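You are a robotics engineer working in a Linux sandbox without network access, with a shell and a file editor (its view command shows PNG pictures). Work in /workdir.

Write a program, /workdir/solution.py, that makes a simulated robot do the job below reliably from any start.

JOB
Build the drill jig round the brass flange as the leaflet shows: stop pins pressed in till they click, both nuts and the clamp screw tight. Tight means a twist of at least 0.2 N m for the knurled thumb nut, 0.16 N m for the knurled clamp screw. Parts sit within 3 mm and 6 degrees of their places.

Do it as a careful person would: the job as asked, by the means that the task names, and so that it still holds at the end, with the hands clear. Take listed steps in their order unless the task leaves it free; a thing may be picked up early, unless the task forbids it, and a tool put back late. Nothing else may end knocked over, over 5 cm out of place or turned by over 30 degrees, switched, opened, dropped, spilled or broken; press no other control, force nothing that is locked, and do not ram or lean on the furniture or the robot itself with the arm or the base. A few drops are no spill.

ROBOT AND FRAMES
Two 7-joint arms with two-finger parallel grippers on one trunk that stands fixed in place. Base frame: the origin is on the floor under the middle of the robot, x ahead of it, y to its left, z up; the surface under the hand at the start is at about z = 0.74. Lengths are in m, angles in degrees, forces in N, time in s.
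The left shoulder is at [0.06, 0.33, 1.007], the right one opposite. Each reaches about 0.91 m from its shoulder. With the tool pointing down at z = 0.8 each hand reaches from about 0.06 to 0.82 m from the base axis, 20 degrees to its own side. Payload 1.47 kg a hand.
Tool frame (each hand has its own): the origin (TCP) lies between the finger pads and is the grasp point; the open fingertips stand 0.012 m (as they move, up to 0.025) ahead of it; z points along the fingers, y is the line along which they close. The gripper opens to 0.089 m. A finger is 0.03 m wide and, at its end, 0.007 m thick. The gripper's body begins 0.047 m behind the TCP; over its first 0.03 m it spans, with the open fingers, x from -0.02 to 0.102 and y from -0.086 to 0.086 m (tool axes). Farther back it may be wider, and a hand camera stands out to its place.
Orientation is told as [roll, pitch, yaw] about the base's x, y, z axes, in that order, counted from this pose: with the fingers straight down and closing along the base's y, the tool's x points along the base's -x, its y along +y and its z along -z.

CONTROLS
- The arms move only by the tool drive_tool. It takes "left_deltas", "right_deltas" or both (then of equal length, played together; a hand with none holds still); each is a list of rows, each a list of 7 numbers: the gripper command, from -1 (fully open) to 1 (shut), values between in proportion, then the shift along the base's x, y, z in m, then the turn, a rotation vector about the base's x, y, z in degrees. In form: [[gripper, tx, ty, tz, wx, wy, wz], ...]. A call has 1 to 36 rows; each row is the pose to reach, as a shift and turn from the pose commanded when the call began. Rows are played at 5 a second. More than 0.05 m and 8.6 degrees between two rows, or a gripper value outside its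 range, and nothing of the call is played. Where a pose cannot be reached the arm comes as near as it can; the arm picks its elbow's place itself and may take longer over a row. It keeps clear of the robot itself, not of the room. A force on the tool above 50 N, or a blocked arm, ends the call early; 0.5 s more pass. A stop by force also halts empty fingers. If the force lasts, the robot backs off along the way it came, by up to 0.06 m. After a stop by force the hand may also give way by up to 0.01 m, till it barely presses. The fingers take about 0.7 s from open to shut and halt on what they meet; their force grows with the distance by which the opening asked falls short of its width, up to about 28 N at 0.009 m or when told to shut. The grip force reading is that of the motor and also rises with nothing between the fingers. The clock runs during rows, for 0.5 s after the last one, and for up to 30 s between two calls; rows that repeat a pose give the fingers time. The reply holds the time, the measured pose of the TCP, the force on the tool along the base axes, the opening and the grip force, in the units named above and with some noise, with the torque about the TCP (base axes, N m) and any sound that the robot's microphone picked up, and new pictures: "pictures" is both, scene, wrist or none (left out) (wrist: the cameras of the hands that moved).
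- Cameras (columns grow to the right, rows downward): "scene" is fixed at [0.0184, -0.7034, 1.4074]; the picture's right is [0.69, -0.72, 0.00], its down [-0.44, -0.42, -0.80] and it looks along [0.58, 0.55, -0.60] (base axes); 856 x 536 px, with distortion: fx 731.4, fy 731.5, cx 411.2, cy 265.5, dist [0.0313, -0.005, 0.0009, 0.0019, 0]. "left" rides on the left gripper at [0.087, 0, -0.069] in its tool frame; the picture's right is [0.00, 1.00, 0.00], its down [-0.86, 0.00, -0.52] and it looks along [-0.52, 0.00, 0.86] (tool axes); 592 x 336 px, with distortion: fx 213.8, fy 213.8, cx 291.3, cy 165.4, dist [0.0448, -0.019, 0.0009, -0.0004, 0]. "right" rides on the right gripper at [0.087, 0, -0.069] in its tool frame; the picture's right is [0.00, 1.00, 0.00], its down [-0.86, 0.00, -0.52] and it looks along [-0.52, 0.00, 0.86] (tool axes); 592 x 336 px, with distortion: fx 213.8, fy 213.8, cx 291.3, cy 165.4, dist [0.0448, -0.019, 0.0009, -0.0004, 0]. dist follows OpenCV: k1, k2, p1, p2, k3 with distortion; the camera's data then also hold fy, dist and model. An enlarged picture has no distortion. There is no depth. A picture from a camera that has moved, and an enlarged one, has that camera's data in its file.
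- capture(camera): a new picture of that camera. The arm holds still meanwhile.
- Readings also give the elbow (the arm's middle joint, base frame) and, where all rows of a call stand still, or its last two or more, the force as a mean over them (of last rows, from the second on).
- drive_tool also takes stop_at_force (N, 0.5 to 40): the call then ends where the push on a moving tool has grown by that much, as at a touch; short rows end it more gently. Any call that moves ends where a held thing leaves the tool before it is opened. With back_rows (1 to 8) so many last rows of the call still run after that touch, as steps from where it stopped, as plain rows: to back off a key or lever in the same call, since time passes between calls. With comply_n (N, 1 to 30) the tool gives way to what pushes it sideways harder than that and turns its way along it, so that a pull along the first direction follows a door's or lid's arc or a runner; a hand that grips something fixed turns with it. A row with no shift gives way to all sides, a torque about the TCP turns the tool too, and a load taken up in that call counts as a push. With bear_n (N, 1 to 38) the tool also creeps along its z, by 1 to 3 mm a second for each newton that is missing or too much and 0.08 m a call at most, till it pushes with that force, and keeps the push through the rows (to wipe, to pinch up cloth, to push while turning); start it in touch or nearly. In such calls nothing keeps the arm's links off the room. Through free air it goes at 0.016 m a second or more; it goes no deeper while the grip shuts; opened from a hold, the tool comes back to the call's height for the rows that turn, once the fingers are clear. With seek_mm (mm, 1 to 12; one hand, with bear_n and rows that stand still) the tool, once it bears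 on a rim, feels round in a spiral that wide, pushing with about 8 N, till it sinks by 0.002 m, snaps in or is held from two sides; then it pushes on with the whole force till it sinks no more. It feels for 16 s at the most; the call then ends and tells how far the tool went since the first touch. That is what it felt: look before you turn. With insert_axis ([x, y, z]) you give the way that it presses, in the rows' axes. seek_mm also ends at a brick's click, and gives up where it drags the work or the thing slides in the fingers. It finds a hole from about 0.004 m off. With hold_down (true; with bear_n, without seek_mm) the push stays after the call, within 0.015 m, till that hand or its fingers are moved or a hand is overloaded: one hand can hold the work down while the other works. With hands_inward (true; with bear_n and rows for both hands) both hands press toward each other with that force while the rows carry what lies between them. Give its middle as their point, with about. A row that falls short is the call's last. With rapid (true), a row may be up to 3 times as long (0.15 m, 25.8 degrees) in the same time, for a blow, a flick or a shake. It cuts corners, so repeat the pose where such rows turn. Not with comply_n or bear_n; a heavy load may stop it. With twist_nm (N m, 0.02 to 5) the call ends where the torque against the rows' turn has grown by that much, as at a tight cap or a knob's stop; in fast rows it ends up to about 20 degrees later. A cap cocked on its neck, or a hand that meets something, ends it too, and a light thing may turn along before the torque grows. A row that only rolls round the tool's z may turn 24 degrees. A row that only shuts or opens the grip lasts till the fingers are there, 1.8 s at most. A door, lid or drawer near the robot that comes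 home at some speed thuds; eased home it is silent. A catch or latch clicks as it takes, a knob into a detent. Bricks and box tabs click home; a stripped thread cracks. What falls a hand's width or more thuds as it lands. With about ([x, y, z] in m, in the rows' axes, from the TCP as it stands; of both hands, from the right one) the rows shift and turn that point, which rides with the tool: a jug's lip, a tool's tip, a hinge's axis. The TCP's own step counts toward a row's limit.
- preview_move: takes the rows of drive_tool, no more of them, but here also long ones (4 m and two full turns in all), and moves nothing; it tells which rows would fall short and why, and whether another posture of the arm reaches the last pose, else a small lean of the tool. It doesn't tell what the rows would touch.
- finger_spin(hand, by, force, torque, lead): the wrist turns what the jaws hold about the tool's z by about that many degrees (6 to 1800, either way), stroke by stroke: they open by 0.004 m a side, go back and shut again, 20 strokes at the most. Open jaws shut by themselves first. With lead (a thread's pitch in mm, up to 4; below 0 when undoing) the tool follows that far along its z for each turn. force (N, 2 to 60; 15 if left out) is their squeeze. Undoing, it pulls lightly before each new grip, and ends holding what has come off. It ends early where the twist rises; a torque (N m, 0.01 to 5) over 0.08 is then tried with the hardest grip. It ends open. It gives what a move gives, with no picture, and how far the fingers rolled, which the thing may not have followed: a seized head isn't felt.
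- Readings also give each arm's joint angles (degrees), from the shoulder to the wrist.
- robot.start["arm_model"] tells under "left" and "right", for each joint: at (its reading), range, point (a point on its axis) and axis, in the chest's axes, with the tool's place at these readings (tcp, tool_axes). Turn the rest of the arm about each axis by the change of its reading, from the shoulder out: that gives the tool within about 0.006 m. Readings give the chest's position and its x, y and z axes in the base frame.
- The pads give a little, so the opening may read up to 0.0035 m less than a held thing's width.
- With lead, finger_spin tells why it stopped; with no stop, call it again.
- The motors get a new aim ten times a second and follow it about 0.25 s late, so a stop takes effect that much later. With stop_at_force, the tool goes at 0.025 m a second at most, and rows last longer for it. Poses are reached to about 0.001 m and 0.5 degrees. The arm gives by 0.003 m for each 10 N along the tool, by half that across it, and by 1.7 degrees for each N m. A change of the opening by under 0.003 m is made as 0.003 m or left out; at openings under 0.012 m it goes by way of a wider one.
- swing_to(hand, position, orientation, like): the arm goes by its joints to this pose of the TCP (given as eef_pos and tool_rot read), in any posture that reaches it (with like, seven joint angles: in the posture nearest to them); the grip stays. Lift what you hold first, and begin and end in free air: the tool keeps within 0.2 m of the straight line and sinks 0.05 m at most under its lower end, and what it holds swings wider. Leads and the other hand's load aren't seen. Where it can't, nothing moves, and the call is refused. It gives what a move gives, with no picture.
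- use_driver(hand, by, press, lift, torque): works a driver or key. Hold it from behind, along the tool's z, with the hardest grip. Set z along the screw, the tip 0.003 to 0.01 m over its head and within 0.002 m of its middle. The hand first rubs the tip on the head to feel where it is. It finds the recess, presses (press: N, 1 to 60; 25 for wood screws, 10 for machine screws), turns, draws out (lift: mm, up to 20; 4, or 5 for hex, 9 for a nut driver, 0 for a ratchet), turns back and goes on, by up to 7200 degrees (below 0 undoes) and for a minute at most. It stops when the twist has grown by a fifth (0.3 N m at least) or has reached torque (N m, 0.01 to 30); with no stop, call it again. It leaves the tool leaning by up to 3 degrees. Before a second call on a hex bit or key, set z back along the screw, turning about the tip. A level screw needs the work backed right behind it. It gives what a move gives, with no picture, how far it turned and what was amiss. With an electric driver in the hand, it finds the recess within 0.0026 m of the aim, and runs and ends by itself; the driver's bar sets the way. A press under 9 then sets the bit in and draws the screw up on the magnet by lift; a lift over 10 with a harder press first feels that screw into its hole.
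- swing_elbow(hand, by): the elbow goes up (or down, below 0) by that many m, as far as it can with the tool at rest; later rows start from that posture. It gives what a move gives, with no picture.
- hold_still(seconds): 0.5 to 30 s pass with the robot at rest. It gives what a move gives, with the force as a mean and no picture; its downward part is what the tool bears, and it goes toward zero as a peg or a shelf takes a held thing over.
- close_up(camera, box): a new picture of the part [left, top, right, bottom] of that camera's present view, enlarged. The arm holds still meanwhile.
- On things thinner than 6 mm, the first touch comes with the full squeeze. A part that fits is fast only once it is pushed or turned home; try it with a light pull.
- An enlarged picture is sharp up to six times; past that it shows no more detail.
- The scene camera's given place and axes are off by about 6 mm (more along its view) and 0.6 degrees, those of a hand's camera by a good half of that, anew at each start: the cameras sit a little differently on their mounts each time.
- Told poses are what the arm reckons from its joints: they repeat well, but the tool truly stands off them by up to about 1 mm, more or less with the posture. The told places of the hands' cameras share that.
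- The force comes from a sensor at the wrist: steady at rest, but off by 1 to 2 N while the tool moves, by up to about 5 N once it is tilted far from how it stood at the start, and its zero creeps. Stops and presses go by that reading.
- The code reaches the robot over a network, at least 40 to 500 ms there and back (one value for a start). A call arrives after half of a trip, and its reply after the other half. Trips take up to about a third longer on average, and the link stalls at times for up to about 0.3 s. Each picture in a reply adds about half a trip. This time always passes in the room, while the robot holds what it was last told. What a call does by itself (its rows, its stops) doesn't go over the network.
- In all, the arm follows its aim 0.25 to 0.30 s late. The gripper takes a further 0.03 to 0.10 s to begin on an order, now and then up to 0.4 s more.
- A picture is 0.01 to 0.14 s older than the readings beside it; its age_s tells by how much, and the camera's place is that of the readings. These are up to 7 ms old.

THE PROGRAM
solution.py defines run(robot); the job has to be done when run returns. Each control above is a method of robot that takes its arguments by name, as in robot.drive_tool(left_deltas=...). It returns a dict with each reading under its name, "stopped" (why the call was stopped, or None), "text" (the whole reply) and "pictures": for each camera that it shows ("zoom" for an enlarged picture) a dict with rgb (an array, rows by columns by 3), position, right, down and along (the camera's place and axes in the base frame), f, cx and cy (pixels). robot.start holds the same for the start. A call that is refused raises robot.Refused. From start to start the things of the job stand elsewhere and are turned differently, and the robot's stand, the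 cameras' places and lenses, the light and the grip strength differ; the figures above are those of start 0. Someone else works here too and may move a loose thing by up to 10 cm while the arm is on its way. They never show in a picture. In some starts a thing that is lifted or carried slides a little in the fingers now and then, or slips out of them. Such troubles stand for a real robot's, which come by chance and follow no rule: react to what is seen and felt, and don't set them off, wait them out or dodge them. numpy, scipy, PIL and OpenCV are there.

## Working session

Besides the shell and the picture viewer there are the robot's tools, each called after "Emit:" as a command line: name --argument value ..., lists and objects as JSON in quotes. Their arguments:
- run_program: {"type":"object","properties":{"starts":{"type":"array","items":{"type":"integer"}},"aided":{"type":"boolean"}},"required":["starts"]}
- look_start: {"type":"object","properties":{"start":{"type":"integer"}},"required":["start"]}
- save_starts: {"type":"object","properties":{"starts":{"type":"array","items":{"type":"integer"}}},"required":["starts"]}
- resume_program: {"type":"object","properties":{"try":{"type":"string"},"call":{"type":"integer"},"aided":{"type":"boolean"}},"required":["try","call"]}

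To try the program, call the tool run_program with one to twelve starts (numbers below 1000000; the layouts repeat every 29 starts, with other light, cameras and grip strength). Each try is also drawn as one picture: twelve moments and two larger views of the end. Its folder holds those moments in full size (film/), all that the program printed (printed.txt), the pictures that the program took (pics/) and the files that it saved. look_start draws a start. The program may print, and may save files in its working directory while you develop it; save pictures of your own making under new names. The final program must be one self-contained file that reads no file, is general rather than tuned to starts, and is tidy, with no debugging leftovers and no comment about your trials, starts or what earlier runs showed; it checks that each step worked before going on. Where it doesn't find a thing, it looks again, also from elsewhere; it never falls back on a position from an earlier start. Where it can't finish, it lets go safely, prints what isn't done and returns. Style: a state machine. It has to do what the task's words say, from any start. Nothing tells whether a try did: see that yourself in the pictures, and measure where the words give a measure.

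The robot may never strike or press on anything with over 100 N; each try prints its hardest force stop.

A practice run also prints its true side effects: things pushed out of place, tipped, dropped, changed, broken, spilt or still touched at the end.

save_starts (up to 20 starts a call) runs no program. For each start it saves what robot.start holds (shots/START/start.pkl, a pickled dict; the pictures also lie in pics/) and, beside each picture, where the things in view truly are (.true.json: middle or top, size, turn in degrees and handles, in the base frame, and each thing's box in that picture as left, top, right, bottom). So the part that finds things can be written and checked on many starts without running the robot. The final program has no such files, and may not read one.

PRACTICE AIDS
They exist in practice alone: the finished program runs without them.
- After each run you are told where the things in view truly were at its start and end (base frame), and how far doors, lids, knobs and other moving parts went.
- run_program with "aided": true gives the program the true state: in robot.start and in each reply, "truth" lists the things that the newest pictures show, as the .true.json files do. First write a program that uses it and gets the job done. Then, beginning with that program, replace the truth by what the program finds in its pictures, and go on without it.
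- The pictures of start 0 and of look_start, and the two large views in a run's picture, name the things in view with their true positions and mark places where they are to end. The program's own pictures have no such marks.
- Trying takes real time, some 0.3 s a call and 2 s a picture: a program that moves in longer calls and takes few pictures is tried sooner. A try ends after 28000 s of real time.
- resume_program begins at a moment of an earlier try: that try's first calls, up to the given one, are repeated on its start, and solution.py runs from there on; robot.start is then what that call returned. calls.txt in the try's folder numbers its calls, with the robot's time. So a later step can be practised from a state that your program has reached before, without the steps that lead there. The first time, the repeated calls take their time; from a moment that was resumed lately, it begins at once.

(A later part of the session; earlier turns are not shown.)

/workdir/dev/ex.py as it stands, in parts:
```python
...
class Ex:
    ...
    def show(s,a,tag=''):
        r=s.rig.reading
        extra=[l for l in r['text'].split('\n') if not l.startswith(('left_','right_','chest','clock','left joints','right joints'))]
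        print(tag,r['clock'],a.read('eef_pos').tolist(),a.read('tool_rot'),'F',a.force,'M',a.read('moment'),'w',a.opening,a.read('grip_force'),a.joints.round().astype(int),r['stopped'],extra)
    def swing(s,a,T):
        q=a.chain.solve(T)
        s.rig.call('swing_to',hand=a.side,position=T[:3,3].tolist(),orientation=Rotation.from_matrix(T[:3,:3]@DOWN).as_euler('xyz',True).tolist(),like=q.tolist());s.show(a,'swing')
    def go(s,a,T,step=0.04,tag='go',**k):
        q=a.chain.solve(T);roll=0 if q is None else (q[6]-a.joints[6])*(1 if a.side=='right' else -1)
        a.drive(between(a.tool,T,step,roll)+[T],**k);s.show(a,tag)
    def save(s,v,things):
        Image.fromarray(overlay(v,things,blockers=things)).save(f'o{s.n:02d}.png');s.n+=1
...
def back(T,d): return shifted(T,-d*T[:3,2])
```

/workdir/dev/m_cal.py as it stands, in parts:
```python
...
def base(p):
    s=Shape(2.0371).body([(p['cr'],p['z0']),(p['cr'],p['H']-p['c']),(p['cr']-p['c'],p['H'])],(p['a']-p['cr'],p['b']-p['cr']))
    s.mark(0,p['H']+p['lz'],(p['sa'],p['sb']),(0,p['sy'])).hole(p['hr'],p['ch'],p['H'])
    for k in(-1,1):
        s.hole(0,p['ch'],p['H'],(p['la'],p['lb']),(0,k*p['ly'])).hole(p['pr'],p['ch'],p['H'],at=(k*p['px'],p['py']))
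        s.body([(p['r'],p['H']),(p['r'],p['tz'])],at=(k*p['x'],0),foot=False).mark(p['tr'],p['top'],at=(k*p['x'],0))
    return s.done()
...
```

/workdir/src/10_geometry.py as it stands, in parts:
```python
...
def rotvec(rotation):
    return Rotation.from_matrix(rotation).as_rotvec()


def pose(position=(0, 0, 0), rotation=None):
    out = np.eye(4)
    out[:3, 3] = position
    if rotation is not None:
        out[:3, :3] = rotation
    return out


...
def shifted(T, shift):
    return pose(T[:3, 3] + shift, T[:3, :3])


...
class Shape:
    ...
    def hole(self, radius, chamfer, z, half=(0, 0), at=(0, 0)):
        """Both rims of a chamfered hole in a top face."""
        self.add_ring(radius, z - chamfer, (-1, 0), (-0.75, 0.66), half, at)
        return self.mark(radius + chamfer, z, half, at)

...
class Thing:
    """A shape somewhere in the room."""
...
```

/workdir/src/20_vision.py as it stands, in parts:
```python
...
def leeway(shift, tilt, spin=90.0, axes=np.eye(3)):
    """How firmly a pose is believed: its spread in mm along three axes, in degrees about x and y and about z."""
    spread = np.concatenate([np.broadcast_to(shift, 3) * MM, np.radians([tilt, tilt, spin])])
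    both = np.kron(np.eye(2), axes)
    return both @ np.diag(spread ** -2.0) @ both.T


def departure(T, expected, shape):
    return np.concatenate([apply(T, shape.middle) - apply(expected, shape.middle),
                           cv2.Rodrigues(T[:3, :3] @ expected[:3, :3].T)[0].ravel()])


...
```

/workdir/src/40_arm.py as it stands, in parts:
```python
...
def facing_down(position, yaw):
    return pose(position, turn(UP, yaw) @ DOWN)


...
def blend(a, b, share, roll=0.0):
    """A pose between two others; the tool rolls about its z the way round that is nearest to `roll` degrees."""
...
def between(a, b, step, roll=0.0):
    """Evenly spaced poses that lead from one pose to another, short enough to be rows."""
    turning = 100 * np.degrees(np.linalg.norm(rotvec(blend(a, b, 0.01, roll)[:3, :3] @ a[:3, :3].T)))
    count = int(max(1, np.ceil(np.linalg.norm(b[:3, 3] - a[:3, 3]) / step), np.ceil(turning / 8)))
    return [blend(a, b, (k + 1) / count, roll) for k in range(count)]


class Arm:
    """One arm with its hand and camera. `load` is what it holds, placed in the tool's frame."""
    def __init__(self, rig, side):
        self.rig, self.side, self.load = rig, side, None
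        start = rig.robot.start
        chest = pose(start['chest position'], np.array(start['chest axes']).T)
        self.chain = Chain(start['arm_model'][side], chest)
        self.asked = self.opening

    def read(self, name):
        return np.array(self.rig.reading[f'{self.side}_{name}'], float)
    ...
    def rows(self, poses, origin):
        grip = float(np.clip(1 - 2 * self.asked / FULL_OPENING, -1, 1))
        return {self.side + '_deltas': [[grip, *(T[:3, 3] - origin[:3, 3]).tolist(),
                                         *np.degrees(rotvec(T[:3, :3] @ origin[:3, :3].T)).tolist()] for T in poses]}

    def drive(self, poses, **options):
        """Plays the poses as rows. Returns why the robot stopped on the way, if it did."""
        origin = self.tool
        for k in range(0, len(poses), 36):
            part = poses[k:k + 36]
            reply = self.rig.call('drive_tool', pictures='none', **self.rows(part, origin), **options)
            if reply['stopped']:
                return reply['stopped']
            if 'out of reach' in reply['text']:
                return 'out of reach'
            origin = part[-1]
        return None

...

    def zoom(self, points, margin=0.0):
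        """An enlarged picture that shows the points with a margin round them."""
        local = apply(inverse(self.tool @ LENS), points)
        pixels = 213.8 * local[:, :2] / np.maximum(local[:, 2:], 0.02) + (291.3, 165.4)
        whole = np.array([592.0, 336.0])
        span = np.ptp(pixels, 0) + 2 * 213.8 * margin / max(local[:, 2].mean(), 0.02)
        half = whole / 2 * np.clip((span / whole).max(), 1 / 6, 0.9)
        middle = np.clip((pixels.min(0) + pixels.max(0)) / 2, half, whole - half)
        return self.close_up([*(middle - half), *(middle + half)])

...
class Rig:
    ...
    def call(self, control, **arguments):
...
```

View /workdir/tmp/a.png

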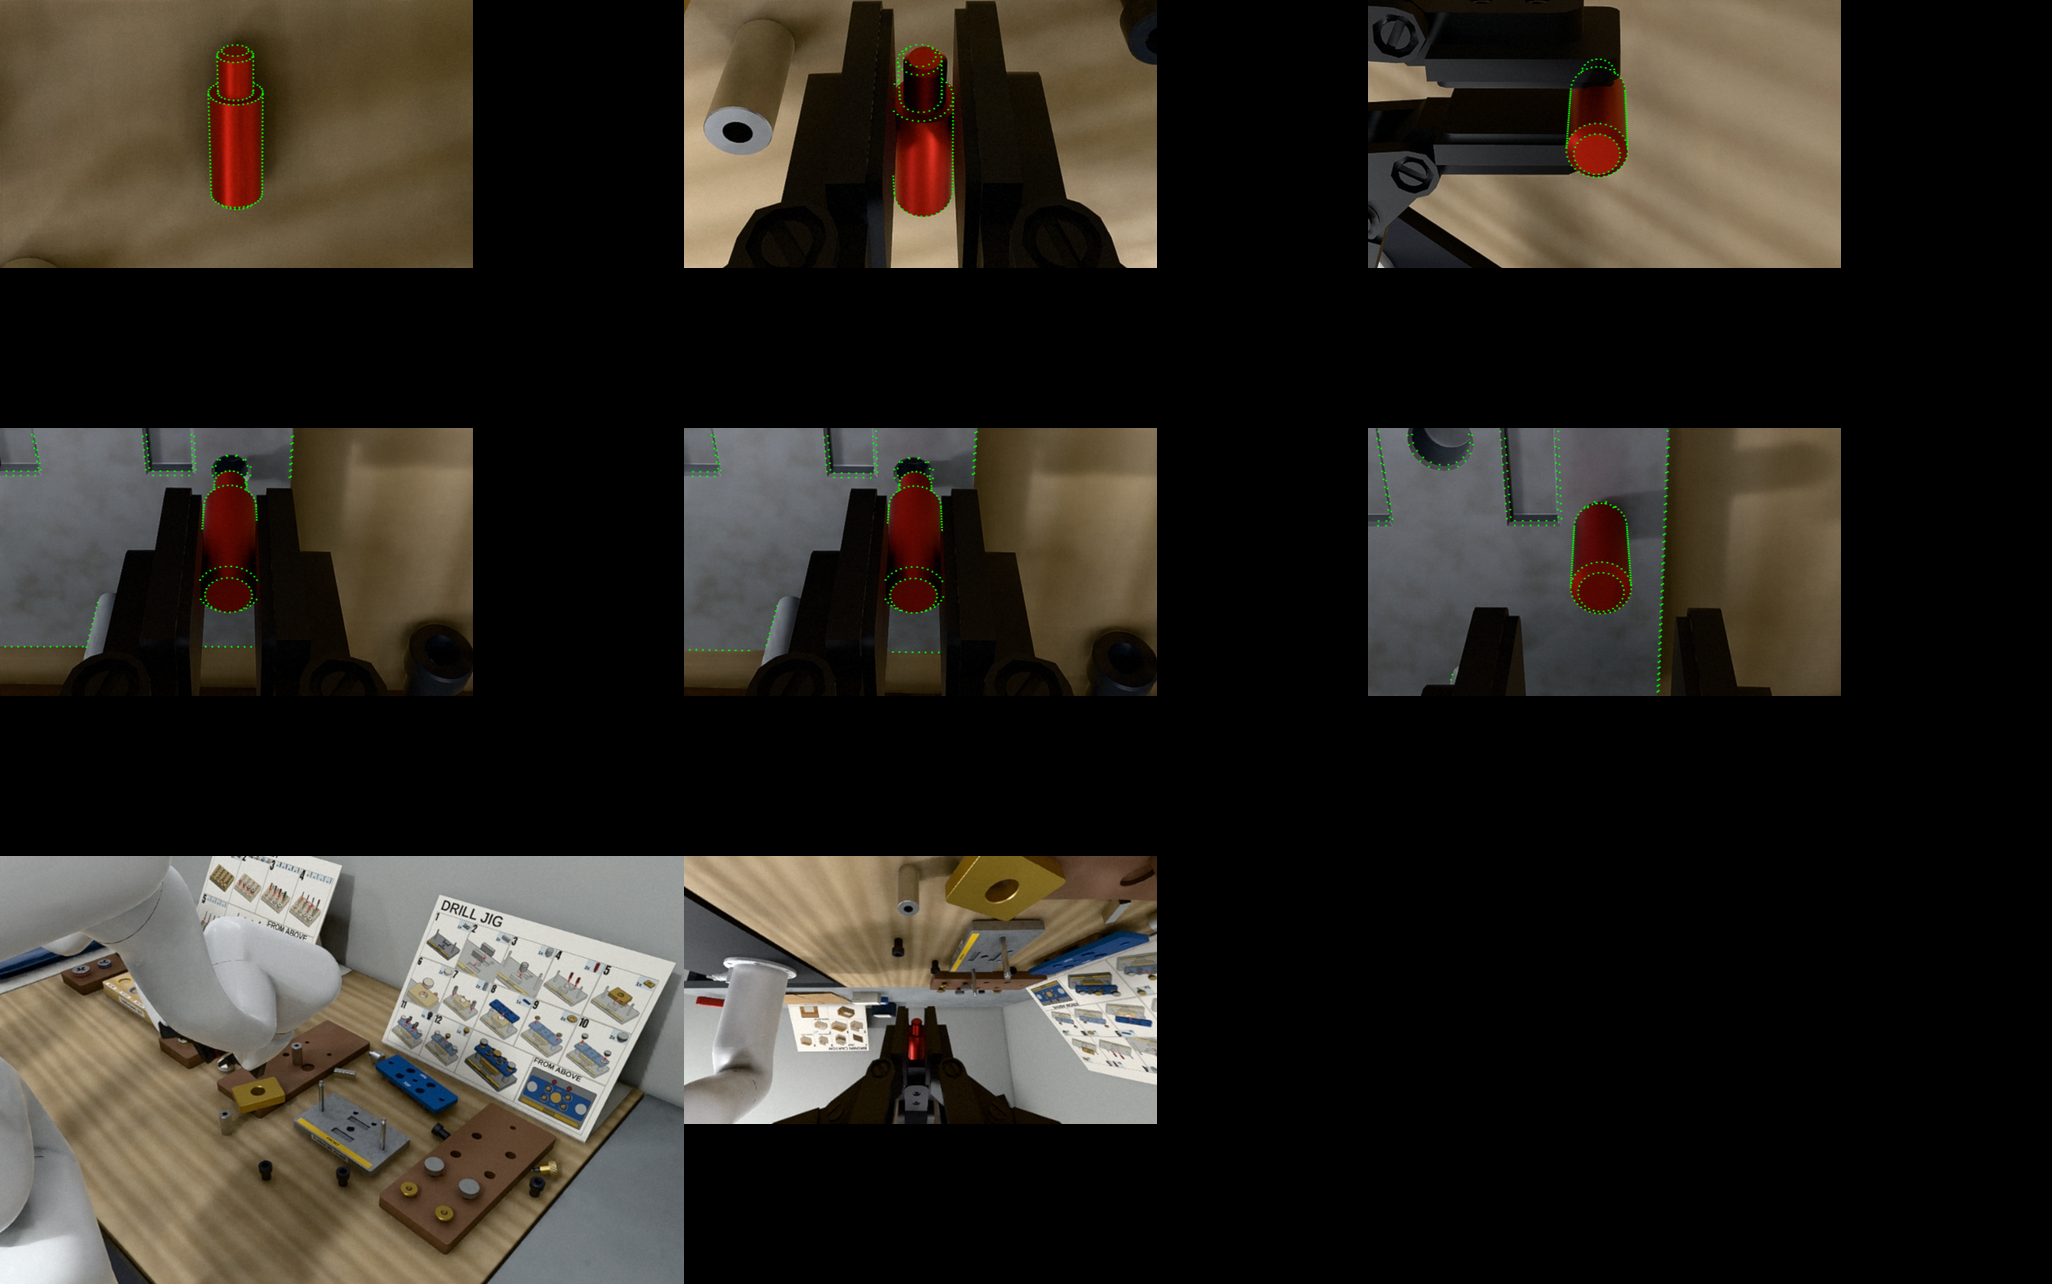

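```bash
cd /workdir; sed -n '38,46p' runs/011_start0/calls.txt | cut -c1-150; cat > solution.py <<'E'
import sys; sys.path.insert(0,'/workdir/dev')
from ex import *
def run(robot):
    x=Ex(robot);L,R=x.L,x.R;R.asked=0
    T0=R.tool;cmd=np.zeros(6)
    def step(rows,**k):
        nonlocal cmd
        x.rig.call('drive_tool',pictures='none',right_deltas=[[1.0,*[v/1000 for v in r[:3]],*map(float,r[3:])] for r in rows],**k)
        cmd=cmd+rows[-1];T=R.tool;m=np.r_[(T[:3,3]-T0[:3,3])*1000,np.degrees(rotvec(T[:3,:3]@T0[:3,:3].T))]
        print('cmd',cmd.round(1),'err',(m-cmd).round(1),len(rows))
    z=np.zeros(6);e=np.eye(6)
    step([e[2]*10]);step([z]*5)
    for ax in(0,1):
        for d in(.3,.3,.3,.3,.6,-.3,-.3,-.3,-.3,-.6,-1,1): step([e[ax]*d]*2)
    for d in(.2,.2,.2,-.2,-.2,-.2): step([e[4]*d]*2)
    for n in range(3):
        step([e[1]*10*(-1)**n+e[0]*5,z]);
        step([np.array([np.cos(k*2.1),np.sin(k*2.1),np.cos(k*2.1+1),np.sin(k*2.1)*.4,np.cos(k*2.1)*.4,0])*1.5*(1-k/9) for k in range(10)])
    for n in range(4): step([-e[2]*2]*2)
E
```

```text
38 68.7 s close_up
39 70.2 s drive_tool
40 70.3 s close_up
41 70.6 s close_up
42 72.1 s drive_tool
43 73.4 s drive_tool
44 74.7 s drive_tool
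45 76.0 s drive_tool
46 77.3 s drive_tool
```

Emit:
resume_program --try "011_start0" --call 42

```text
start 0: the program ran to its end; ended at 124 s after 42 calls; force stops 0; side effects: jig pin is still touched; picture: runs/012_start0/film.png
truly, at the start (base frame, m): jig base middle [0.545, -0.233, 0.78], turned -90.0 degrees; rest bar middle [0.579, 0.038, 0.748], turned -175.0 degrees; spacer pillar middle [0.611, -0.039, 0.778], turned -87.0 degrees; thick washer middle [0.496, -0.388, 0.774], turned -91.0 degrees; rest bar middle [0.656, -0.119, 0.748], turned -62.0 degrees; spacer pillar middle [0.413, -0.077, 0.76], turned 79.0 degrees; thick washer middle [0.494, -0.448, 0.774], turned -91.0 degrees; centre spigot middle [0.735, -0.128, 0.752], turned 180.0 degrees; brass flange middle [0.493, -0.065, 0.766], turned -23.0 degrees; clamp pad middle [0.523, 0.065, 0.747], turned -178.0 degrees; drill bush middle [0.647, -0.341, 0.749], turned 31.0 degrees; drill bush middle [0.39, -0.201, 0.754], turned 39.0 degrees; drill bush middle [0.64, -0.509, 0.754], turned -85.0 degrees; drill bush middle [0.461, -0.294, 0.754], turned 20.0 degrees; bush plate middle [0.712, -0.237, 0.761], turned -100.0 degrees; stop pin middle [0.44, -0.145, 0.746], turned -22.0 degrees
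truly, at the end (base frame, m): jig base middle [0.545, -0.233, 0.78], turned -90.0 degrees; rest bar middle [0.579, 0.038, 0.748], turned -175.0 degrees; spacer pillar middle [0.611, -0.039, 0.778], turned -87.0 degrees; thick washer middle [0.496, -0.388, 0.774], turned -91.0 degrees; rest bar middle [0.656, -0.119, 0.748], turned -62.0 degrees; spacer pillar middle [0.413, -0.077, 0.76], turned 79.0 degrees; thick washer middle [0.494, -0.448, 0.774], turned -91.0 degrees; centre spigot middle [0.735, -0.128, 0.752], turned 180.0 degrees; brass flange middle [0.493, -0.065, 0.766], turned -23.0 degrees; clamp pad middle [0.523, 0.065, 0.747], turned -178.0 degrees; drill bush middle [0.647, -0.341, 0.749], turned 31.0 degrees; drill bush middle [0.39, -0.201, 0.754], turned 39.0 degrees; drill bush middle [0.64, -0.509, 0.754], turned -85.0 degrees; drill bush middle [0.461, -0.294, 0.754], turned 20.0 degrees; bush plate middle [0.712, -0.237, 0.761], turned -100.0 degrees; stop pin middle [0.58, -0.254, 0.781], turned 179.0 degrees
```

```bash
cd /workdir; d=$(ls -d runs/0*_start0 | tail -1); cut -c1-330 $d/log.txt | sed 's/  */ /g'
```

```text
cmd [ 0. 0. 10. 0. 0. 0.] err [0.4 0.4 0.7 0. 0. 0. ] 1
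cmd [ 0. 0. 10. 0. 0. 0.] err [0.1 0.4 0.3 0. 0. 0. ] 5
cmd [ 0.3 0. 10. 0. 0. 0. ] err [-0.2 0.4 0.3 0. 0. 0. ] 2
cmd [ 0.6 0. 10. 0. 0. 0. ] err [-0.5 0.3 0.3 0. 0. 0. ] 2
cmd [ 0.9 0. 10. 0. 0. 0. ] err [0.8 0.2 0.3 0. 0. 0. ] 2
cmd [ 1.2 0. 10. 0. 0. 0. ] err [0.4 0.2 0.3 0. 0. 0. ] 2
cmd [ 1.8 0. 10. 0. 0. 0. ] err [-0.2 0.2 0.3 0. 0. 0. ] 2
cmd [ 1.5 0. 10. 0. 0. 0. ] err [0.1 0.2 0.3 0. 0. 0. ] 2
cmd [ 1.2 0. 10. 0. 0. 0. ] err [0.4 0.2 0.3 0. 0. 0. ] 2
cmd [ 0.9 0. 10. 0. 0. 0. ] err [0.7 0.2 0.3 0. 0. 0. ] 2
cmd [ 0.6 0. 10. 0. 0. 0. ] err [1. 0.2 0.3 0. 0. 0. ] 2
cmd [-0. 0. 10. 0. 0. 0.] err [0.1 0.3 0.3 0. 0. 0. ] 2
cmd [-1. 0. 10. 0. 0. 0.] err [ 0.4 -0.4 0.1 0. 0. 0. ] 2
cmd [-0. 0. 10. 0. 0. 0.] err [0.2 0.6 0.1 0. 0. 0. ] 2
cmd [-0. 0.3 10. 0. 0. 0. ] err [0.1 0.3 0.1 0. 0. 0. ] 2
cmd [-0. 0.6 10. 0. 0. 0. ] err [ 0.1 -0. 0.1 0. 0. 0. ] 2
cmd [-0. 0.9 10. 0. 0. 0. ] err [ 0.1 -0.3 0.1 0. 0. 0. ] 2
cmd [-0. 1.2 10. 0. 0. 0. ] err [ 0.2 0.4 -0.2 0. 0. 0. ] 2
cmd [-0. 1.8 10. 0. 0. 0. ] err [ 0.1 -0.2 -0.2 0. 0. 0. ] 2
cmd [-0. 1.5 10. 0. 0. 0. ] err [ 0.2 0.1 -0.2 0. 0. 0. ] 2
cmd [-0. 1.2 10. 0. 0. 0. ] err [ 0.2 0.4 -0.2 0. 0. 0. ] 2
cmd [-0. 0.9 10. 0. 0. 0. ] err [ 0.2 0.7 -0.2 0. 0. 0. ] 2
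cmd [-0. 0.6 10. 0. 0. 0. ] err [ 0.2 -0.4 -0.2 0. 0. 0. ] 2
cmd [-0. -0. 10. 0. 0. 0.] err [ 0.2 0.3 -0.2 0. 0. 0. ] 2
cmd [-0. -1. 10. 0. 0. 0.] err [ 0.3 -0. 0.7 0. 0. 0. ] 2
cmd [-0. -0. 10. 0. 0. 0.] err [0.2 0.4 0.5 0. 0. 0. ] 2
cmd [-0. -0. 10. 0. 0.2 0. ] err [ 0.2 0.4 0.5 0. -0.2 0. ] 2
cmd [-0. -0. 10. 0. 0.4 0. ] err [ 0.2 0.4 0.5 0. -0.4 0. ] 2
cmd [-0. -0. 10. 0. 0.6 0. ] err [ 0.5 0.1 0.4 0. 0.1 -0.1] 2
cmd [-0. -0. 10. 0. 0.4 0. ] err [ 0.3 0. 0.3 0.3 -0.1 -0.1] 2
cmd [-0. -0. 10. 0. 0.2 0. ] err [ 0.4 0. 0.3 0.3 0.1 -0.1] 2
cmd [-0. -0. 10. 0. 0. 0.] err [ 0.2 0. 0.2 -0.1 0. 0. ] 2
cmd [-0. -0. 10. 0. 0. 0.] err [-0.5 0.7 0. 0. -0. 0. ] 2
cmd [-0. -0. 10. 0. 0. 0.] err [-0.3 0.1 0.2 -0.1 0.1 -0.1] 10
cmd [-0. -0. 10. 0. 0. 0.] err [-0.1 0. 0.7 -0.1 0.1 -0.1] 2
cmd [-0. -0. 10. 0. 0. 0.] err [ 0.1 0.2 0.5 0.1 -0.1 -0. ] 10
cmd [-0. -0. 10. 0. 0. 0.] err [-0.1 0.9 0.1 0.1 -0.1 -0. ] 2
cmd [-0. -0. 10. 0. 0. 0.] err [ 0.1 0.2 0.1 0.1 -0. 0. ] 10
cmd [-0. -0. 8. 0. 0. 0.] err [-0.2 0. 0.1 0.1 -0. 0. ] 2
cmd [-0. -0. 6. 0. 0. 0.] err [ 0. 0.3 -0.1 0.1 -0. 0. ] 2
cmd [-0. -0. 4. 0. 0. 0.] err [-0.2 0. 0.1 0.1 -0. 0. ] 2
cmd [-0. -0. 2. 0. 0. 0.] err [ 0. 0.2 -0.3 0.1 -0. 0. ] 2
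```

```bash
cd /workdir
python - <<'E'
s=open('/workdir/src/40_arm.py').read()
s=s.replace('''        self.asked = self.opening

    def read''','''        self.asked, self.aim, self.aims = self.opening, self.tool, 1

    def read''')
old=s[s.index('    def drive(self, poses, **options):'):s.index('    def zoom(')]
new='''    def drive(self, poses, free=True, **options):
        """Plays the poses as rows. Returns why the robot stopped on the way, if it did."""
        for k in range(0, len(poses), 36):
            part = poses[k:k + 36]
            reply = self.rig.call('drive_tool', pictures='none', **self.rows(part, self.aim), **options)
            stopped = reply['stopped'] or ('out of reach' if 'out of reach' in reply['text'] else None)
            if stopped or 'bear_n' in options or 'comply_n' in options:
                self.forget_aim()
                return stopped
            self.aim = part[-1]
        if free:
            self.aims = min(self.aims + 1, 5)
            self.aim = blend(self.aim, self.tool, 1 / self.aims)
        return None

    def forget_aim(self):
        """Rows count from the commanded pose, which isn't told; the mean of the next readings gives it back."""
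        self.aim, self.aims = self.tool, 0

    def can_drive(self, poses):
        every = int(np.ceil(len(poses) / 36))
        reply = self.rig.robot.preview_move(**self.rows(poses[::-1][::every][::-1], self.aim))
        return 'fall short' not in reply['text']

    def slide(self, goal, step=0.02, **options):
        return self.drive(between(self.aim, goal, step), **options)

    def grip(self, opening):
        self.asked = opening
        self.drive([self.aim], free=False)

'''
s=s.replace(old,new)
open('/workdir/src/40_arm.py','w').write(s)
s=open('/workdir/dev/ex.py').read()
s=s.replace("like=q.tolist());","like=q.tolist());a.forget_aim();").replace("between(a.tool,T,step,roll)","between(a.aim,T,step,roll)")
open('/workdir/dev/ex.py','w').write(s)
E
cat > solution.py <<'E'
import sys; sys.path.insert(0,'/workdir/dev')
from ex import *
def run(robot):
    x=Ex(robot);L,R=x.L,x.R;R.asked=0
    import pickle;BT,c=pickle.load(open('/workdir/tmp/state.pkl','rb'));x.rig.corrections.update(c);base=Thing('base',BT)
    seat=base.T@pose([0.02,0.0349,0.008]);print(seat[:3,3])
    T=facing_down([0.5800,-0.2530,0.8081],-90)
    x.go(R,shifted(T,[0,0,0.004]));x.go(R,T,0.002)
    print(R.slide(shifted(T,[0,0,-0.014]),0.002,stop_at_force=4,free=False));x.show(R)
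    for f in(8,16,24,32,38):
        R.drive([R.aim]*10,bear_n=f,comply_n=2);x.show(R,'bear %d'%f)
    R.grip(0.025);x.show(R);x.go(R,shifted(R.tool,[0,0,0.05]))
    def look():
        p=Thing('pin',seat);v=R.zoom(p.skin,0.015);p=fit(p,[v],[3,2,1,.6,.4],leeway((.2,.2,3),1),[base]);x.save(v,[p,base]);print(departure(p.T,seat,p.shape)*1000)
    look()
    R.grip(0);x.go(R,shifted(T,[0,0,0.008]));print(R.slide(shifted(T,[0,0,-0.004]),0.002,stop_at_force=4,free=False));x.show(R)
    for f in(20,38):
        R.drive([R.aim]*12,bear_n=f);x.show(R,'bear %d'%f)
    x.go(R,shifted(R.tool,[0,0,0.04]));R.grip(0.04);look()
E
```

```text
(no output)
```

Emit:
resume_program --try "011_start0" --call 42

```text
start 0: the program ran to its end; ended at 107 s after 19 calls; force stops 0; side effects: none; picture: runs/013_start0/film.png
truly, at the start (base frame, m): jig base middle [0.545, -0.233, 0.78], turned -90.0 degrees; rest bar middle [0.579, 0.038, 0.748], turned -175.0 degrees; spacer pillar middle [0.611, -0.039, 0.778], turned -87.0 degrees; thick washer middle [0.496, -0.388, 0.774], turned -91.0 degrees; rest bar middle [0.656, -0.119, 0.748], turned -62.0 degrees; spacer pillar middle [0.413, -0.077, 0.76], turned 79.0 degrees; thick washer middle [0.494, -0.448, 0.774], turned -91.0 degrees; centre spigot middle [0.735, -0.128, 0.752], turned 180.0 degrees; brass flange middle [0.493, -0.065, 0.766], turned -23.0 degrees; clamp pad middle [0.523, 0.065, 0.747], turned -178.0 degrees; drill bush middle [0.647, -0.341, 0.749], turned 31.0 degrees; drill bush middle [0.39, -0.201, 0.754], turned 39.0 degrees; drill bush middle [0.64, -0.509, 0.754], turned -85.0 degrees; drill bush middle [0.461, -0.294, 0.754], turned 20.0 degrees; bush plate middle [0.712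, -0.237, 0.761], turned -100.0 degrees; stop pin middle [0.44, -0.145, 0.746], turned -22.0 degrees
truly, at the end (base frame, m): jig base middle [0.544, -0.233, 0.78], turned -91.0 degrees; rest bar middle [0.579, 0.038, 0.748], turned -175.0 degrees; spacer pillar middle [0.611, -0.039, 0.778], turned -87.0 degrees; thick washer middle [0.496, -0.388, 0.774], turned -91.0 degrees; rest bar middle [0.656, -0.119, 0.748], turned -62.0 degrees; spacer pillar middle [0.413, -0.077, 0.76], turned 79.0 degrees; thick washer middle [0.494, -0.448, 0.774], turned -91.0 degrees; brass flange middle [0.493, -0.065, 0.766], turned -23.0 degrees; clamp pad middle [0.523, 0.065, 0.747], turned -178.0 degrees; drill bush middle [0.647, -0.341, 0.749], turned 31.0 degrees; drill bush middle [0.39, -0.201, 0.754], turned 39.0 degrees; drill bush middle [0.64, -0.509, 0.754], turned -85.0 degrees; drill bush middle [0.461, -0.294, 0.754], turned 20.0 degrees; bush plate middle [0.712, -0.237, 0.761], turned -100.0 degrees; stop pin middle [0.578, -0.254, 0.767], turned 179.0 degrees; stop pin middle [0.697, 0.079, 0.746], turned 36.0 degrees
```

```bash
cd /workdir; d=$(ls -d runs/0*_start0 | tail -1); cut -c1-430 $d/log.txt | sed 's/  */ /g'
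```

```text
[ 0.58 -0.253 0.748]
go 73.2 [0.5802, -0.253, 0.8121] [ 0.1 0. -90.1] F [-0.5 0.3 0.1] M [-0.04 -0.09 0.02] w 0.0115 28.1 [-18 25 28 114 -17 44 -70] None []
go 74.7 [0.5801, -0.2529, 0.8087] [ 0.1 0. -90.1] F [-0.1 0.3 0. ] M [-0.04 -0.03 0.02] w 0.0115 27.4 [-18 26 28 115 -17 44 -70] None []
stopped in row 5 (right hand): the force on the tool changed by as much as was asked; the commanded pose now lies on the row's line, as far along as the tool got
 76.4 [0.5805, -0.2528, 0.8048] [ 0.1 0. -90.1] F [ 0.1 -0.1 0.4] M [ 0.03 -0.01 0. ] w 0.0115 27.7 [-17 26 27 115 -17 43 -70] stopped in row 5 (right hand): the force on the tool changed by as much as was asked; the commanded pose now lies on the row's line, as far along as the tool got ["stopped in row 5 (right hand): the force on the tool changed by as much as was asked; the commanded pose now lies on the row's li
bear 8 79.1 [0.5803, -0.2526, 0.8043] [ -0.2 -0.1 -90.1] F [-1.6 -0.3 8.1] M [-0.04 0.02 0.01] w 0.0115 28.0 [-17 26 27 114 -17 44 -70] None []
bear 16 81.8 [0.5802, -0.2524, 0.8004] [ -0.1 -0.1 -90. ] F [-1.3 -0.4 14.6] M [-0.02 0.05 0. ] w 0.0115 27.9 [-17 27 27 114 -18 43 -70] None []
bear 24 84.5 [0.5796, -0.2511, 0.7955] [ 0.4 0. -89.9] F [-1.2 0.8 21.9] M [-0.02 -0.01 -0.01] w 0.0115 28.3 [-17 27 27 115 -18 42 -69] None []
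bear 32 87.2 [0.5795, -0.252, 0.7829] [ 0. -0.1 -90. ] F [ 1.1 0.4 29.1] M [-0.04 0.13 0.05] w 0.0115 28.0 [-16 29 26 115 -19 41 -68] None ['heard: snap']
bear 38 89.9 [0.5795, -0.252, 0.7829] [ 0.1 0. -89.9] F [ 1.6 1. 37. ] M [-0.04 0.13 0.16] w 0.0115 28.2 [-16 29 26 115 -19 41 -69] None []
 91.8 [0.5795, -0.252, 0.7829] [ 0. 0. -89.9] F [-0.3 0.2 0.4] M [-0.01 -0.06 0.01] w 0.0248 0.1 [-16 28 26 115 -19 41 -69] None []
go 93.1 [0.5692, -0.2548, 0.8083] [ -1.9 -0.3 -90. ] F [ 4.6 0.3 -2. ] M [-0.03 -0.11 0. ] w 0.0256 2.1 [-18 25 28 115 -16 46 -71] None []
[ -0.89 -0.069 1.413 -8.496 42.824 -48.995]
go 95.8 [0.5781, -0.2528, 0.8157] [ -0.5 0.1 -90. ] F [-0.2 0.1 -0.4] M [-0.01 -0.03 0.01] w 0.0 22.4 [-18 25 28 114 -16 45 -71] None []
stopped in row 5 (right hand): the force on the tool changed by as much as was asked; the commanded pose now lies on the row's line, as far along as the tool got
 97.4 [0.5797, -0.2534, 0.8112] [ 0.2 0. -90. ] F [0. 0.2 0.6] M [-0.04 -0.08 0.01] w 0.0 22.6 [-17 25 27 115 -16 44 -70] stopped in row 5 (right hand): the force on the tool changed by as much as was asked; the commanded pose now lies on the row's line, as far along as the tool got ["stopped in row 5 (right hand): the force on the tool changed by as much as was asked; the commanded pose now lies on the row's line, as
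bear 20 100.5 [0.583, -0.2527, 0.8104] [ 0.6 -0.2 -90.1] F [-3.2 -1.6 19.1] M [-0.1 0.07 0.02] w 0.0 22.6 [-17 26 27 114 -17 44 -70] None []
bear 38 103.6 [0.5847, -0.2525, 0.8104] [ 0.9 -0.3 -90.1] F [-9.1 -2.5 37.7] M [-0.2 0.33 0.01] w 0.0 22.8 [-17 26 27 114 -17 43 -70] None []
go 104.9 [0.5783, -0.2532, 0.8271] [ -0.1 0. -90. ] F [-0.2 0. 0.2] M [-0.01 -0.05 0. ] w 0.0 22.5 [-18 23 28 114 -15 46 -71] None []
[ -1.739 0.049 1.315 -15.244 -33.038 131.251]
```

```bash
cd /workdir
cat > solution.py <<'E'
import sys; sys.path.insert(0,'/workdir/dev')
from ex import *
def run(robot):
    x=Ex(robot);L,R=x.L,x.R;R.asked=0
    import pickle;BT,c=pickle.load(open('/workdir/tmp/state.pkl','rb'));x.rig.corrections.update(c);base=Thing('base',BT)
    seat=base.T@pose([0.02,0.0349,0.008]);print(seat[:3,3])
    T=facing_down([0.5797,-0.2522,0.8081],-90)
    x.go(R,shifted(T,[0,0,0.004]));x.go(R,T,0.002)
    R.slide(shifted(T,[0,0,-0.014]),0.002,stop_at_force=4,free=False);print(R.read('eef_pos'),R.force)
    for f in(4,8,12,16):
        R.drive([R.aim]*8,bear_n=f,comply_n=2);x.show(R,'bear %d'%f)
    R.drive([R.aim]*8,bear_n=1,comply_n=1);x.show(R,'relax')
    R.grip(0.025);x.show(R);x.go(R,shifted(R.tool,[0,0,0.03]))
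    def look():
        p=Thing('pin',shifted(seat,[0,0,0.003]));v=R.zoom(p.skin,0.015);p=fit(p,[v],[4,3,2,1,.6,.4],leeway((.2,.2,3),1),[base]);x.save(v,[p,base]);print(departure(p.T,seat,p.shape)*1000)
    look()
    T=facing_down([0.5799,-0.253,0.8081],-170)
    R.grip(0);x.go(R,shifted(T,[0,0,0.02]));R.slide(shifted(T,[0,0,-0.004]),0.002,stop_at_force=4,free=False);print(R.read('eef_pos'),R.force)
    for f in(14,18,22,26,30,38):
        R.drive([R.aim]*8,bear_n=f,comply_n=2);x.show(R,'bear %d'%f)
    R.drive([R.aim]*10,bear_n=1,comply_n=1);x.show(R,'relax')
    x.go(R,shifted(R.tool,[0,0,0.03]));R.grip(0.04);look()
E
```

```text
(no output)
```

Emit:
resume_program --try "011_start0" --call 42

```text
start 0: the program ran to its end; ended at 117 s after 24 calls; force stops 0; side effects: none; picture: runs/014_start0/film.png
truly, at the start (base frame, m): jig base middle [0.545, -0.233, 0.78], turned -90.0 degrees; rest bar middle [0.579, 0.038, 0.748], turned -175.0 degrees; spacer pillar middle [0.611, -0.039, 0.778], turned -87.0 degrees; thick washer middle [0.496, -0.388, 0.774], turned -91.0 degrees; rest bar middle [0.656, -0.119, 0.748], turned -62.0 degrees; spacer pillar middle [0.413, -0.077, 0.76], turned 79.0 degrees; thick washer middle [0.494, -0.448, 0.774], turned -91.0 degrees; centre spigot middle [0.735, -0.128, 0.752], turned 180.0 degrees; brass flange middle [0.493, -0.065, 0.766], turned -23.0 degrees; clamp pad middle [0.523, 0.065, 0.747], turned -178.0 degrees; drill bush middle [0.647, -0.341, 0.749], turned 31.0 degrees; drill bush middle [0.39, -0.201, 0.754], turned 39.0 degrees; drill bush middle [0.64, -0.509, 0.754], turned -85.0 degrees; drill bush middle [0.461, -0.294, 0.754], turned 20.0 degrees; bush plate middle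 [0.712, -0.237, 0.761], turned -100.0 degrees; stop pin middle [0.44, -0.145, 0.746], turned -22.0 degrees
truly, at the end (base frame, m): jig base middle [0.545, -0.233, 0.78], turned -90.0 degrees; rest bar middle [0.579, 0.038, 0.748], turned -175.0 degrees; spacer pillar middle [0.611, -0.039, 0.778], turned -87.0 degrees; thick washer middle [0.496, -0.388, 0.774], turned -91.0 degrees; rest bar middle [0.656, -0.119, 0.748], turned -62.0 degrees; spacer pillar middle [0.413, -0.077, 0.76], turned 79.0 degrees; thick washer middle [0.494, -0.448, 0.774], turned -91.0 degrees; brass flange middle [0.493, -0.065, 0.766], turned -23.0 degrees; clamp pad middle [0.523, 0.065, 0.747], turned -178.0 degrees; drill bush middle [0.647, -0.341, 0.749], turned 31.0 degrees; drill bush middle [0.39, -0.201, 0.754], turned 39.0 degrees; drill bush middle [0.64, -0.509, 0.754], turned -85.0 degrees; drill bush middle [0.461, -0.294, 0.754], turned 20.0 degrees; bush plate middle [0.712, -0.237, 0.761], turned -100.0 degrees; stop pin middle [0.58, -0.253, 0.767], turned 178.0 degrees; stop pin middle [0.697, 0.079, 0.746], turned 36.0 degrees
```

```bash
cd /workdir; d=$(ls -d runs/0*_start0 | tail -1); cut -c1-230 $d/log.txt | sed 's/  */ /g'
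```

```text
[ 0.58 -0.253 0.748]
go 73.2 [0.5795, -0.2523, 0.8121] [ 0.1 0. -90.1] F [-0.3 0.5 0.1] M [-0.06 -0.05 0.01] w 0.0115 28.1 [-18 25 28 115 -16 44 -70] None []
go 74.7 [0.5797, -0.2522, 0.8082] [ 0.1 0. -90.1] F [-0.1 0.2 0. ] M [-0.02 -0.04 0.02] w 0.0115 27.4 [-17 26 28 115 -17 44 -70] None []
[ 0.58 -0.252 0.805] [0. 0. 0.2]
bear 4 78.6 [0.5804, -0.2521, 0.8046] [ 0.1 -0.1 -90.1] F [-1.9 -0.6 4.3] M [0.03 0.03 0.01] w 0.0115 28.1 [-17 26 27 114 -17 43 -70] None []
bear 8 80.9 [0.5801, -0.2521, 0.8046] [ 0.3 -0.1 -90.1] F [-2.3 -0.8 8.7] M [-0.02 0.01 0.02] w 0.0115 27.7 [-17 26 27 115 -17 43 -69] None []
bear 12 83.2 [0.5799, -0.2525, 0.8014] [ -0.1 -0.1 -90. ] F [-1.9 0. 11.5] M [-0.04 0.08 0.01] w 0.0115 28.3 [-17 26 27 114 -18 43 -69] None []
bear 16 85.5 [0.5797, -0.2522, 0.8005] [ 0.2 -0.2 -90. ] F [-1.5 -0.4 14.8] M [-0.04 0.04 0.01] w 0.0115 27.7 [-17 26 27 115 -18 43 -69] None []
relax 87.8 [0.5793, -0.2524, 0.8005] [ 0.2 0.1 -90. ] F [0.8 0.6 1. ] M [ 0.02 -0.09 0.02] w 0.0115 27.6 [-17 26 27 115 -17 42 -70] None []
 88.9 [0.5791, -0.2526, 0.8004] [ 0.2 0.1 -90. ] F [-0.2 0.1 0.3] M [ 0. -0.04 0.01] w 0.0248 0.1 [-17 26 27 115 -17 42 -70] None []
go 90.0 [0.5784, -0.2526, 0.8297] [ 0.2 0.1 -90. ] F [-0.2 0.3 0. ] M [-0.03 -0.04 0.01] w 0.0248 0.1 [-18 23 29 114 -15 46 -71] None []
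[ -0.128 -0.005 3.92 1.603 -7.127 -476.437]
go 94.7 [0.5803, -0.2529, 0.8289] [ -0.1 0. -170. ] F [-0.1 0.2 0. ] M [-0.02 -0.03 0.01] w 0.0 22.8 [ -6 21 15 114 -7 45 3] None []
[ 0.581 -0.253 0.815] [-0.2 0.1 0.8]
bear 14 99.7 [0.5841, -0.252, 0.8148] [ -0.1 0.8 -169.9] F [ 0.2 0.4 12.8] M [ 0. -0.01 0.01] w 0.0 21.7 [ -5 23 14 114 -8 43 4] None []
bear 18 102.0 [0.5854, -0.2517, 0.8147] [ -0.1 1. -169.9] F [ 0.3 0.3 17. ] M [-0.02 -0.03 0. ] w 0.0 21.6 [ -5 23 14 114 -8 42 4] None []
bear 22 104.3 [0.5859, -0.2514, 0.8142] [ -0.1 1.1 -169.8] F [-0.8 0.8 21.7] M [-0.02 0.05 0.02] w 0.0 22.4 [ -5 23 14 114 -8 42 4] None []
bear 26 106.6 [0.586, -0.2514, 0.8141] [ -0.2 1. -169.7] F [-1.2 0.3 25.8] M [-0.03 0.04 0.02] w 0.0 22.2 [ -5 23 14 114 -8 42 4] None []
bear 30 108.9 [0.5861, -0.2513, 0.8141] [ 0. 0.7 -169.6] F [-1.4 0.1 30. ] M [-0.07 0.08 0.03] w 0.0 22.2 [ -5 24 14 114 -8 43 4] None []
bear 38 111.3 [0.5862, -0.251, 0.814] [ 0.1 0.3 -169.6] F [ 0.8 0.9 36.7] M [-0.12 0.01 0.12] w 0.0 22.9 [ -5 24 14 113 -8 44 4] None []
relax 114.0 [0.5761, -0.2534, 0.8107] [ -0.1 -1.9 -169.9] F [-0.8 0.5 0.8] M [-0.07 -0.02 0.01] w 0.0 23.2 [ -5 24 14 114 -8 45 4] None ['heard: snap']
go 115.1 [0.5769, -0.2538, 0.8414] [ -0.1 -1.8 -169.9] F [-0.1 0.6 0. ] M [-0.09 -0.04 0.01] w 0.0 22.6 [ -5 20 15 112 -7 50 3] None []
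[ 0.025 -0.026 0.686 -0.333 -1.881 879.284]
```

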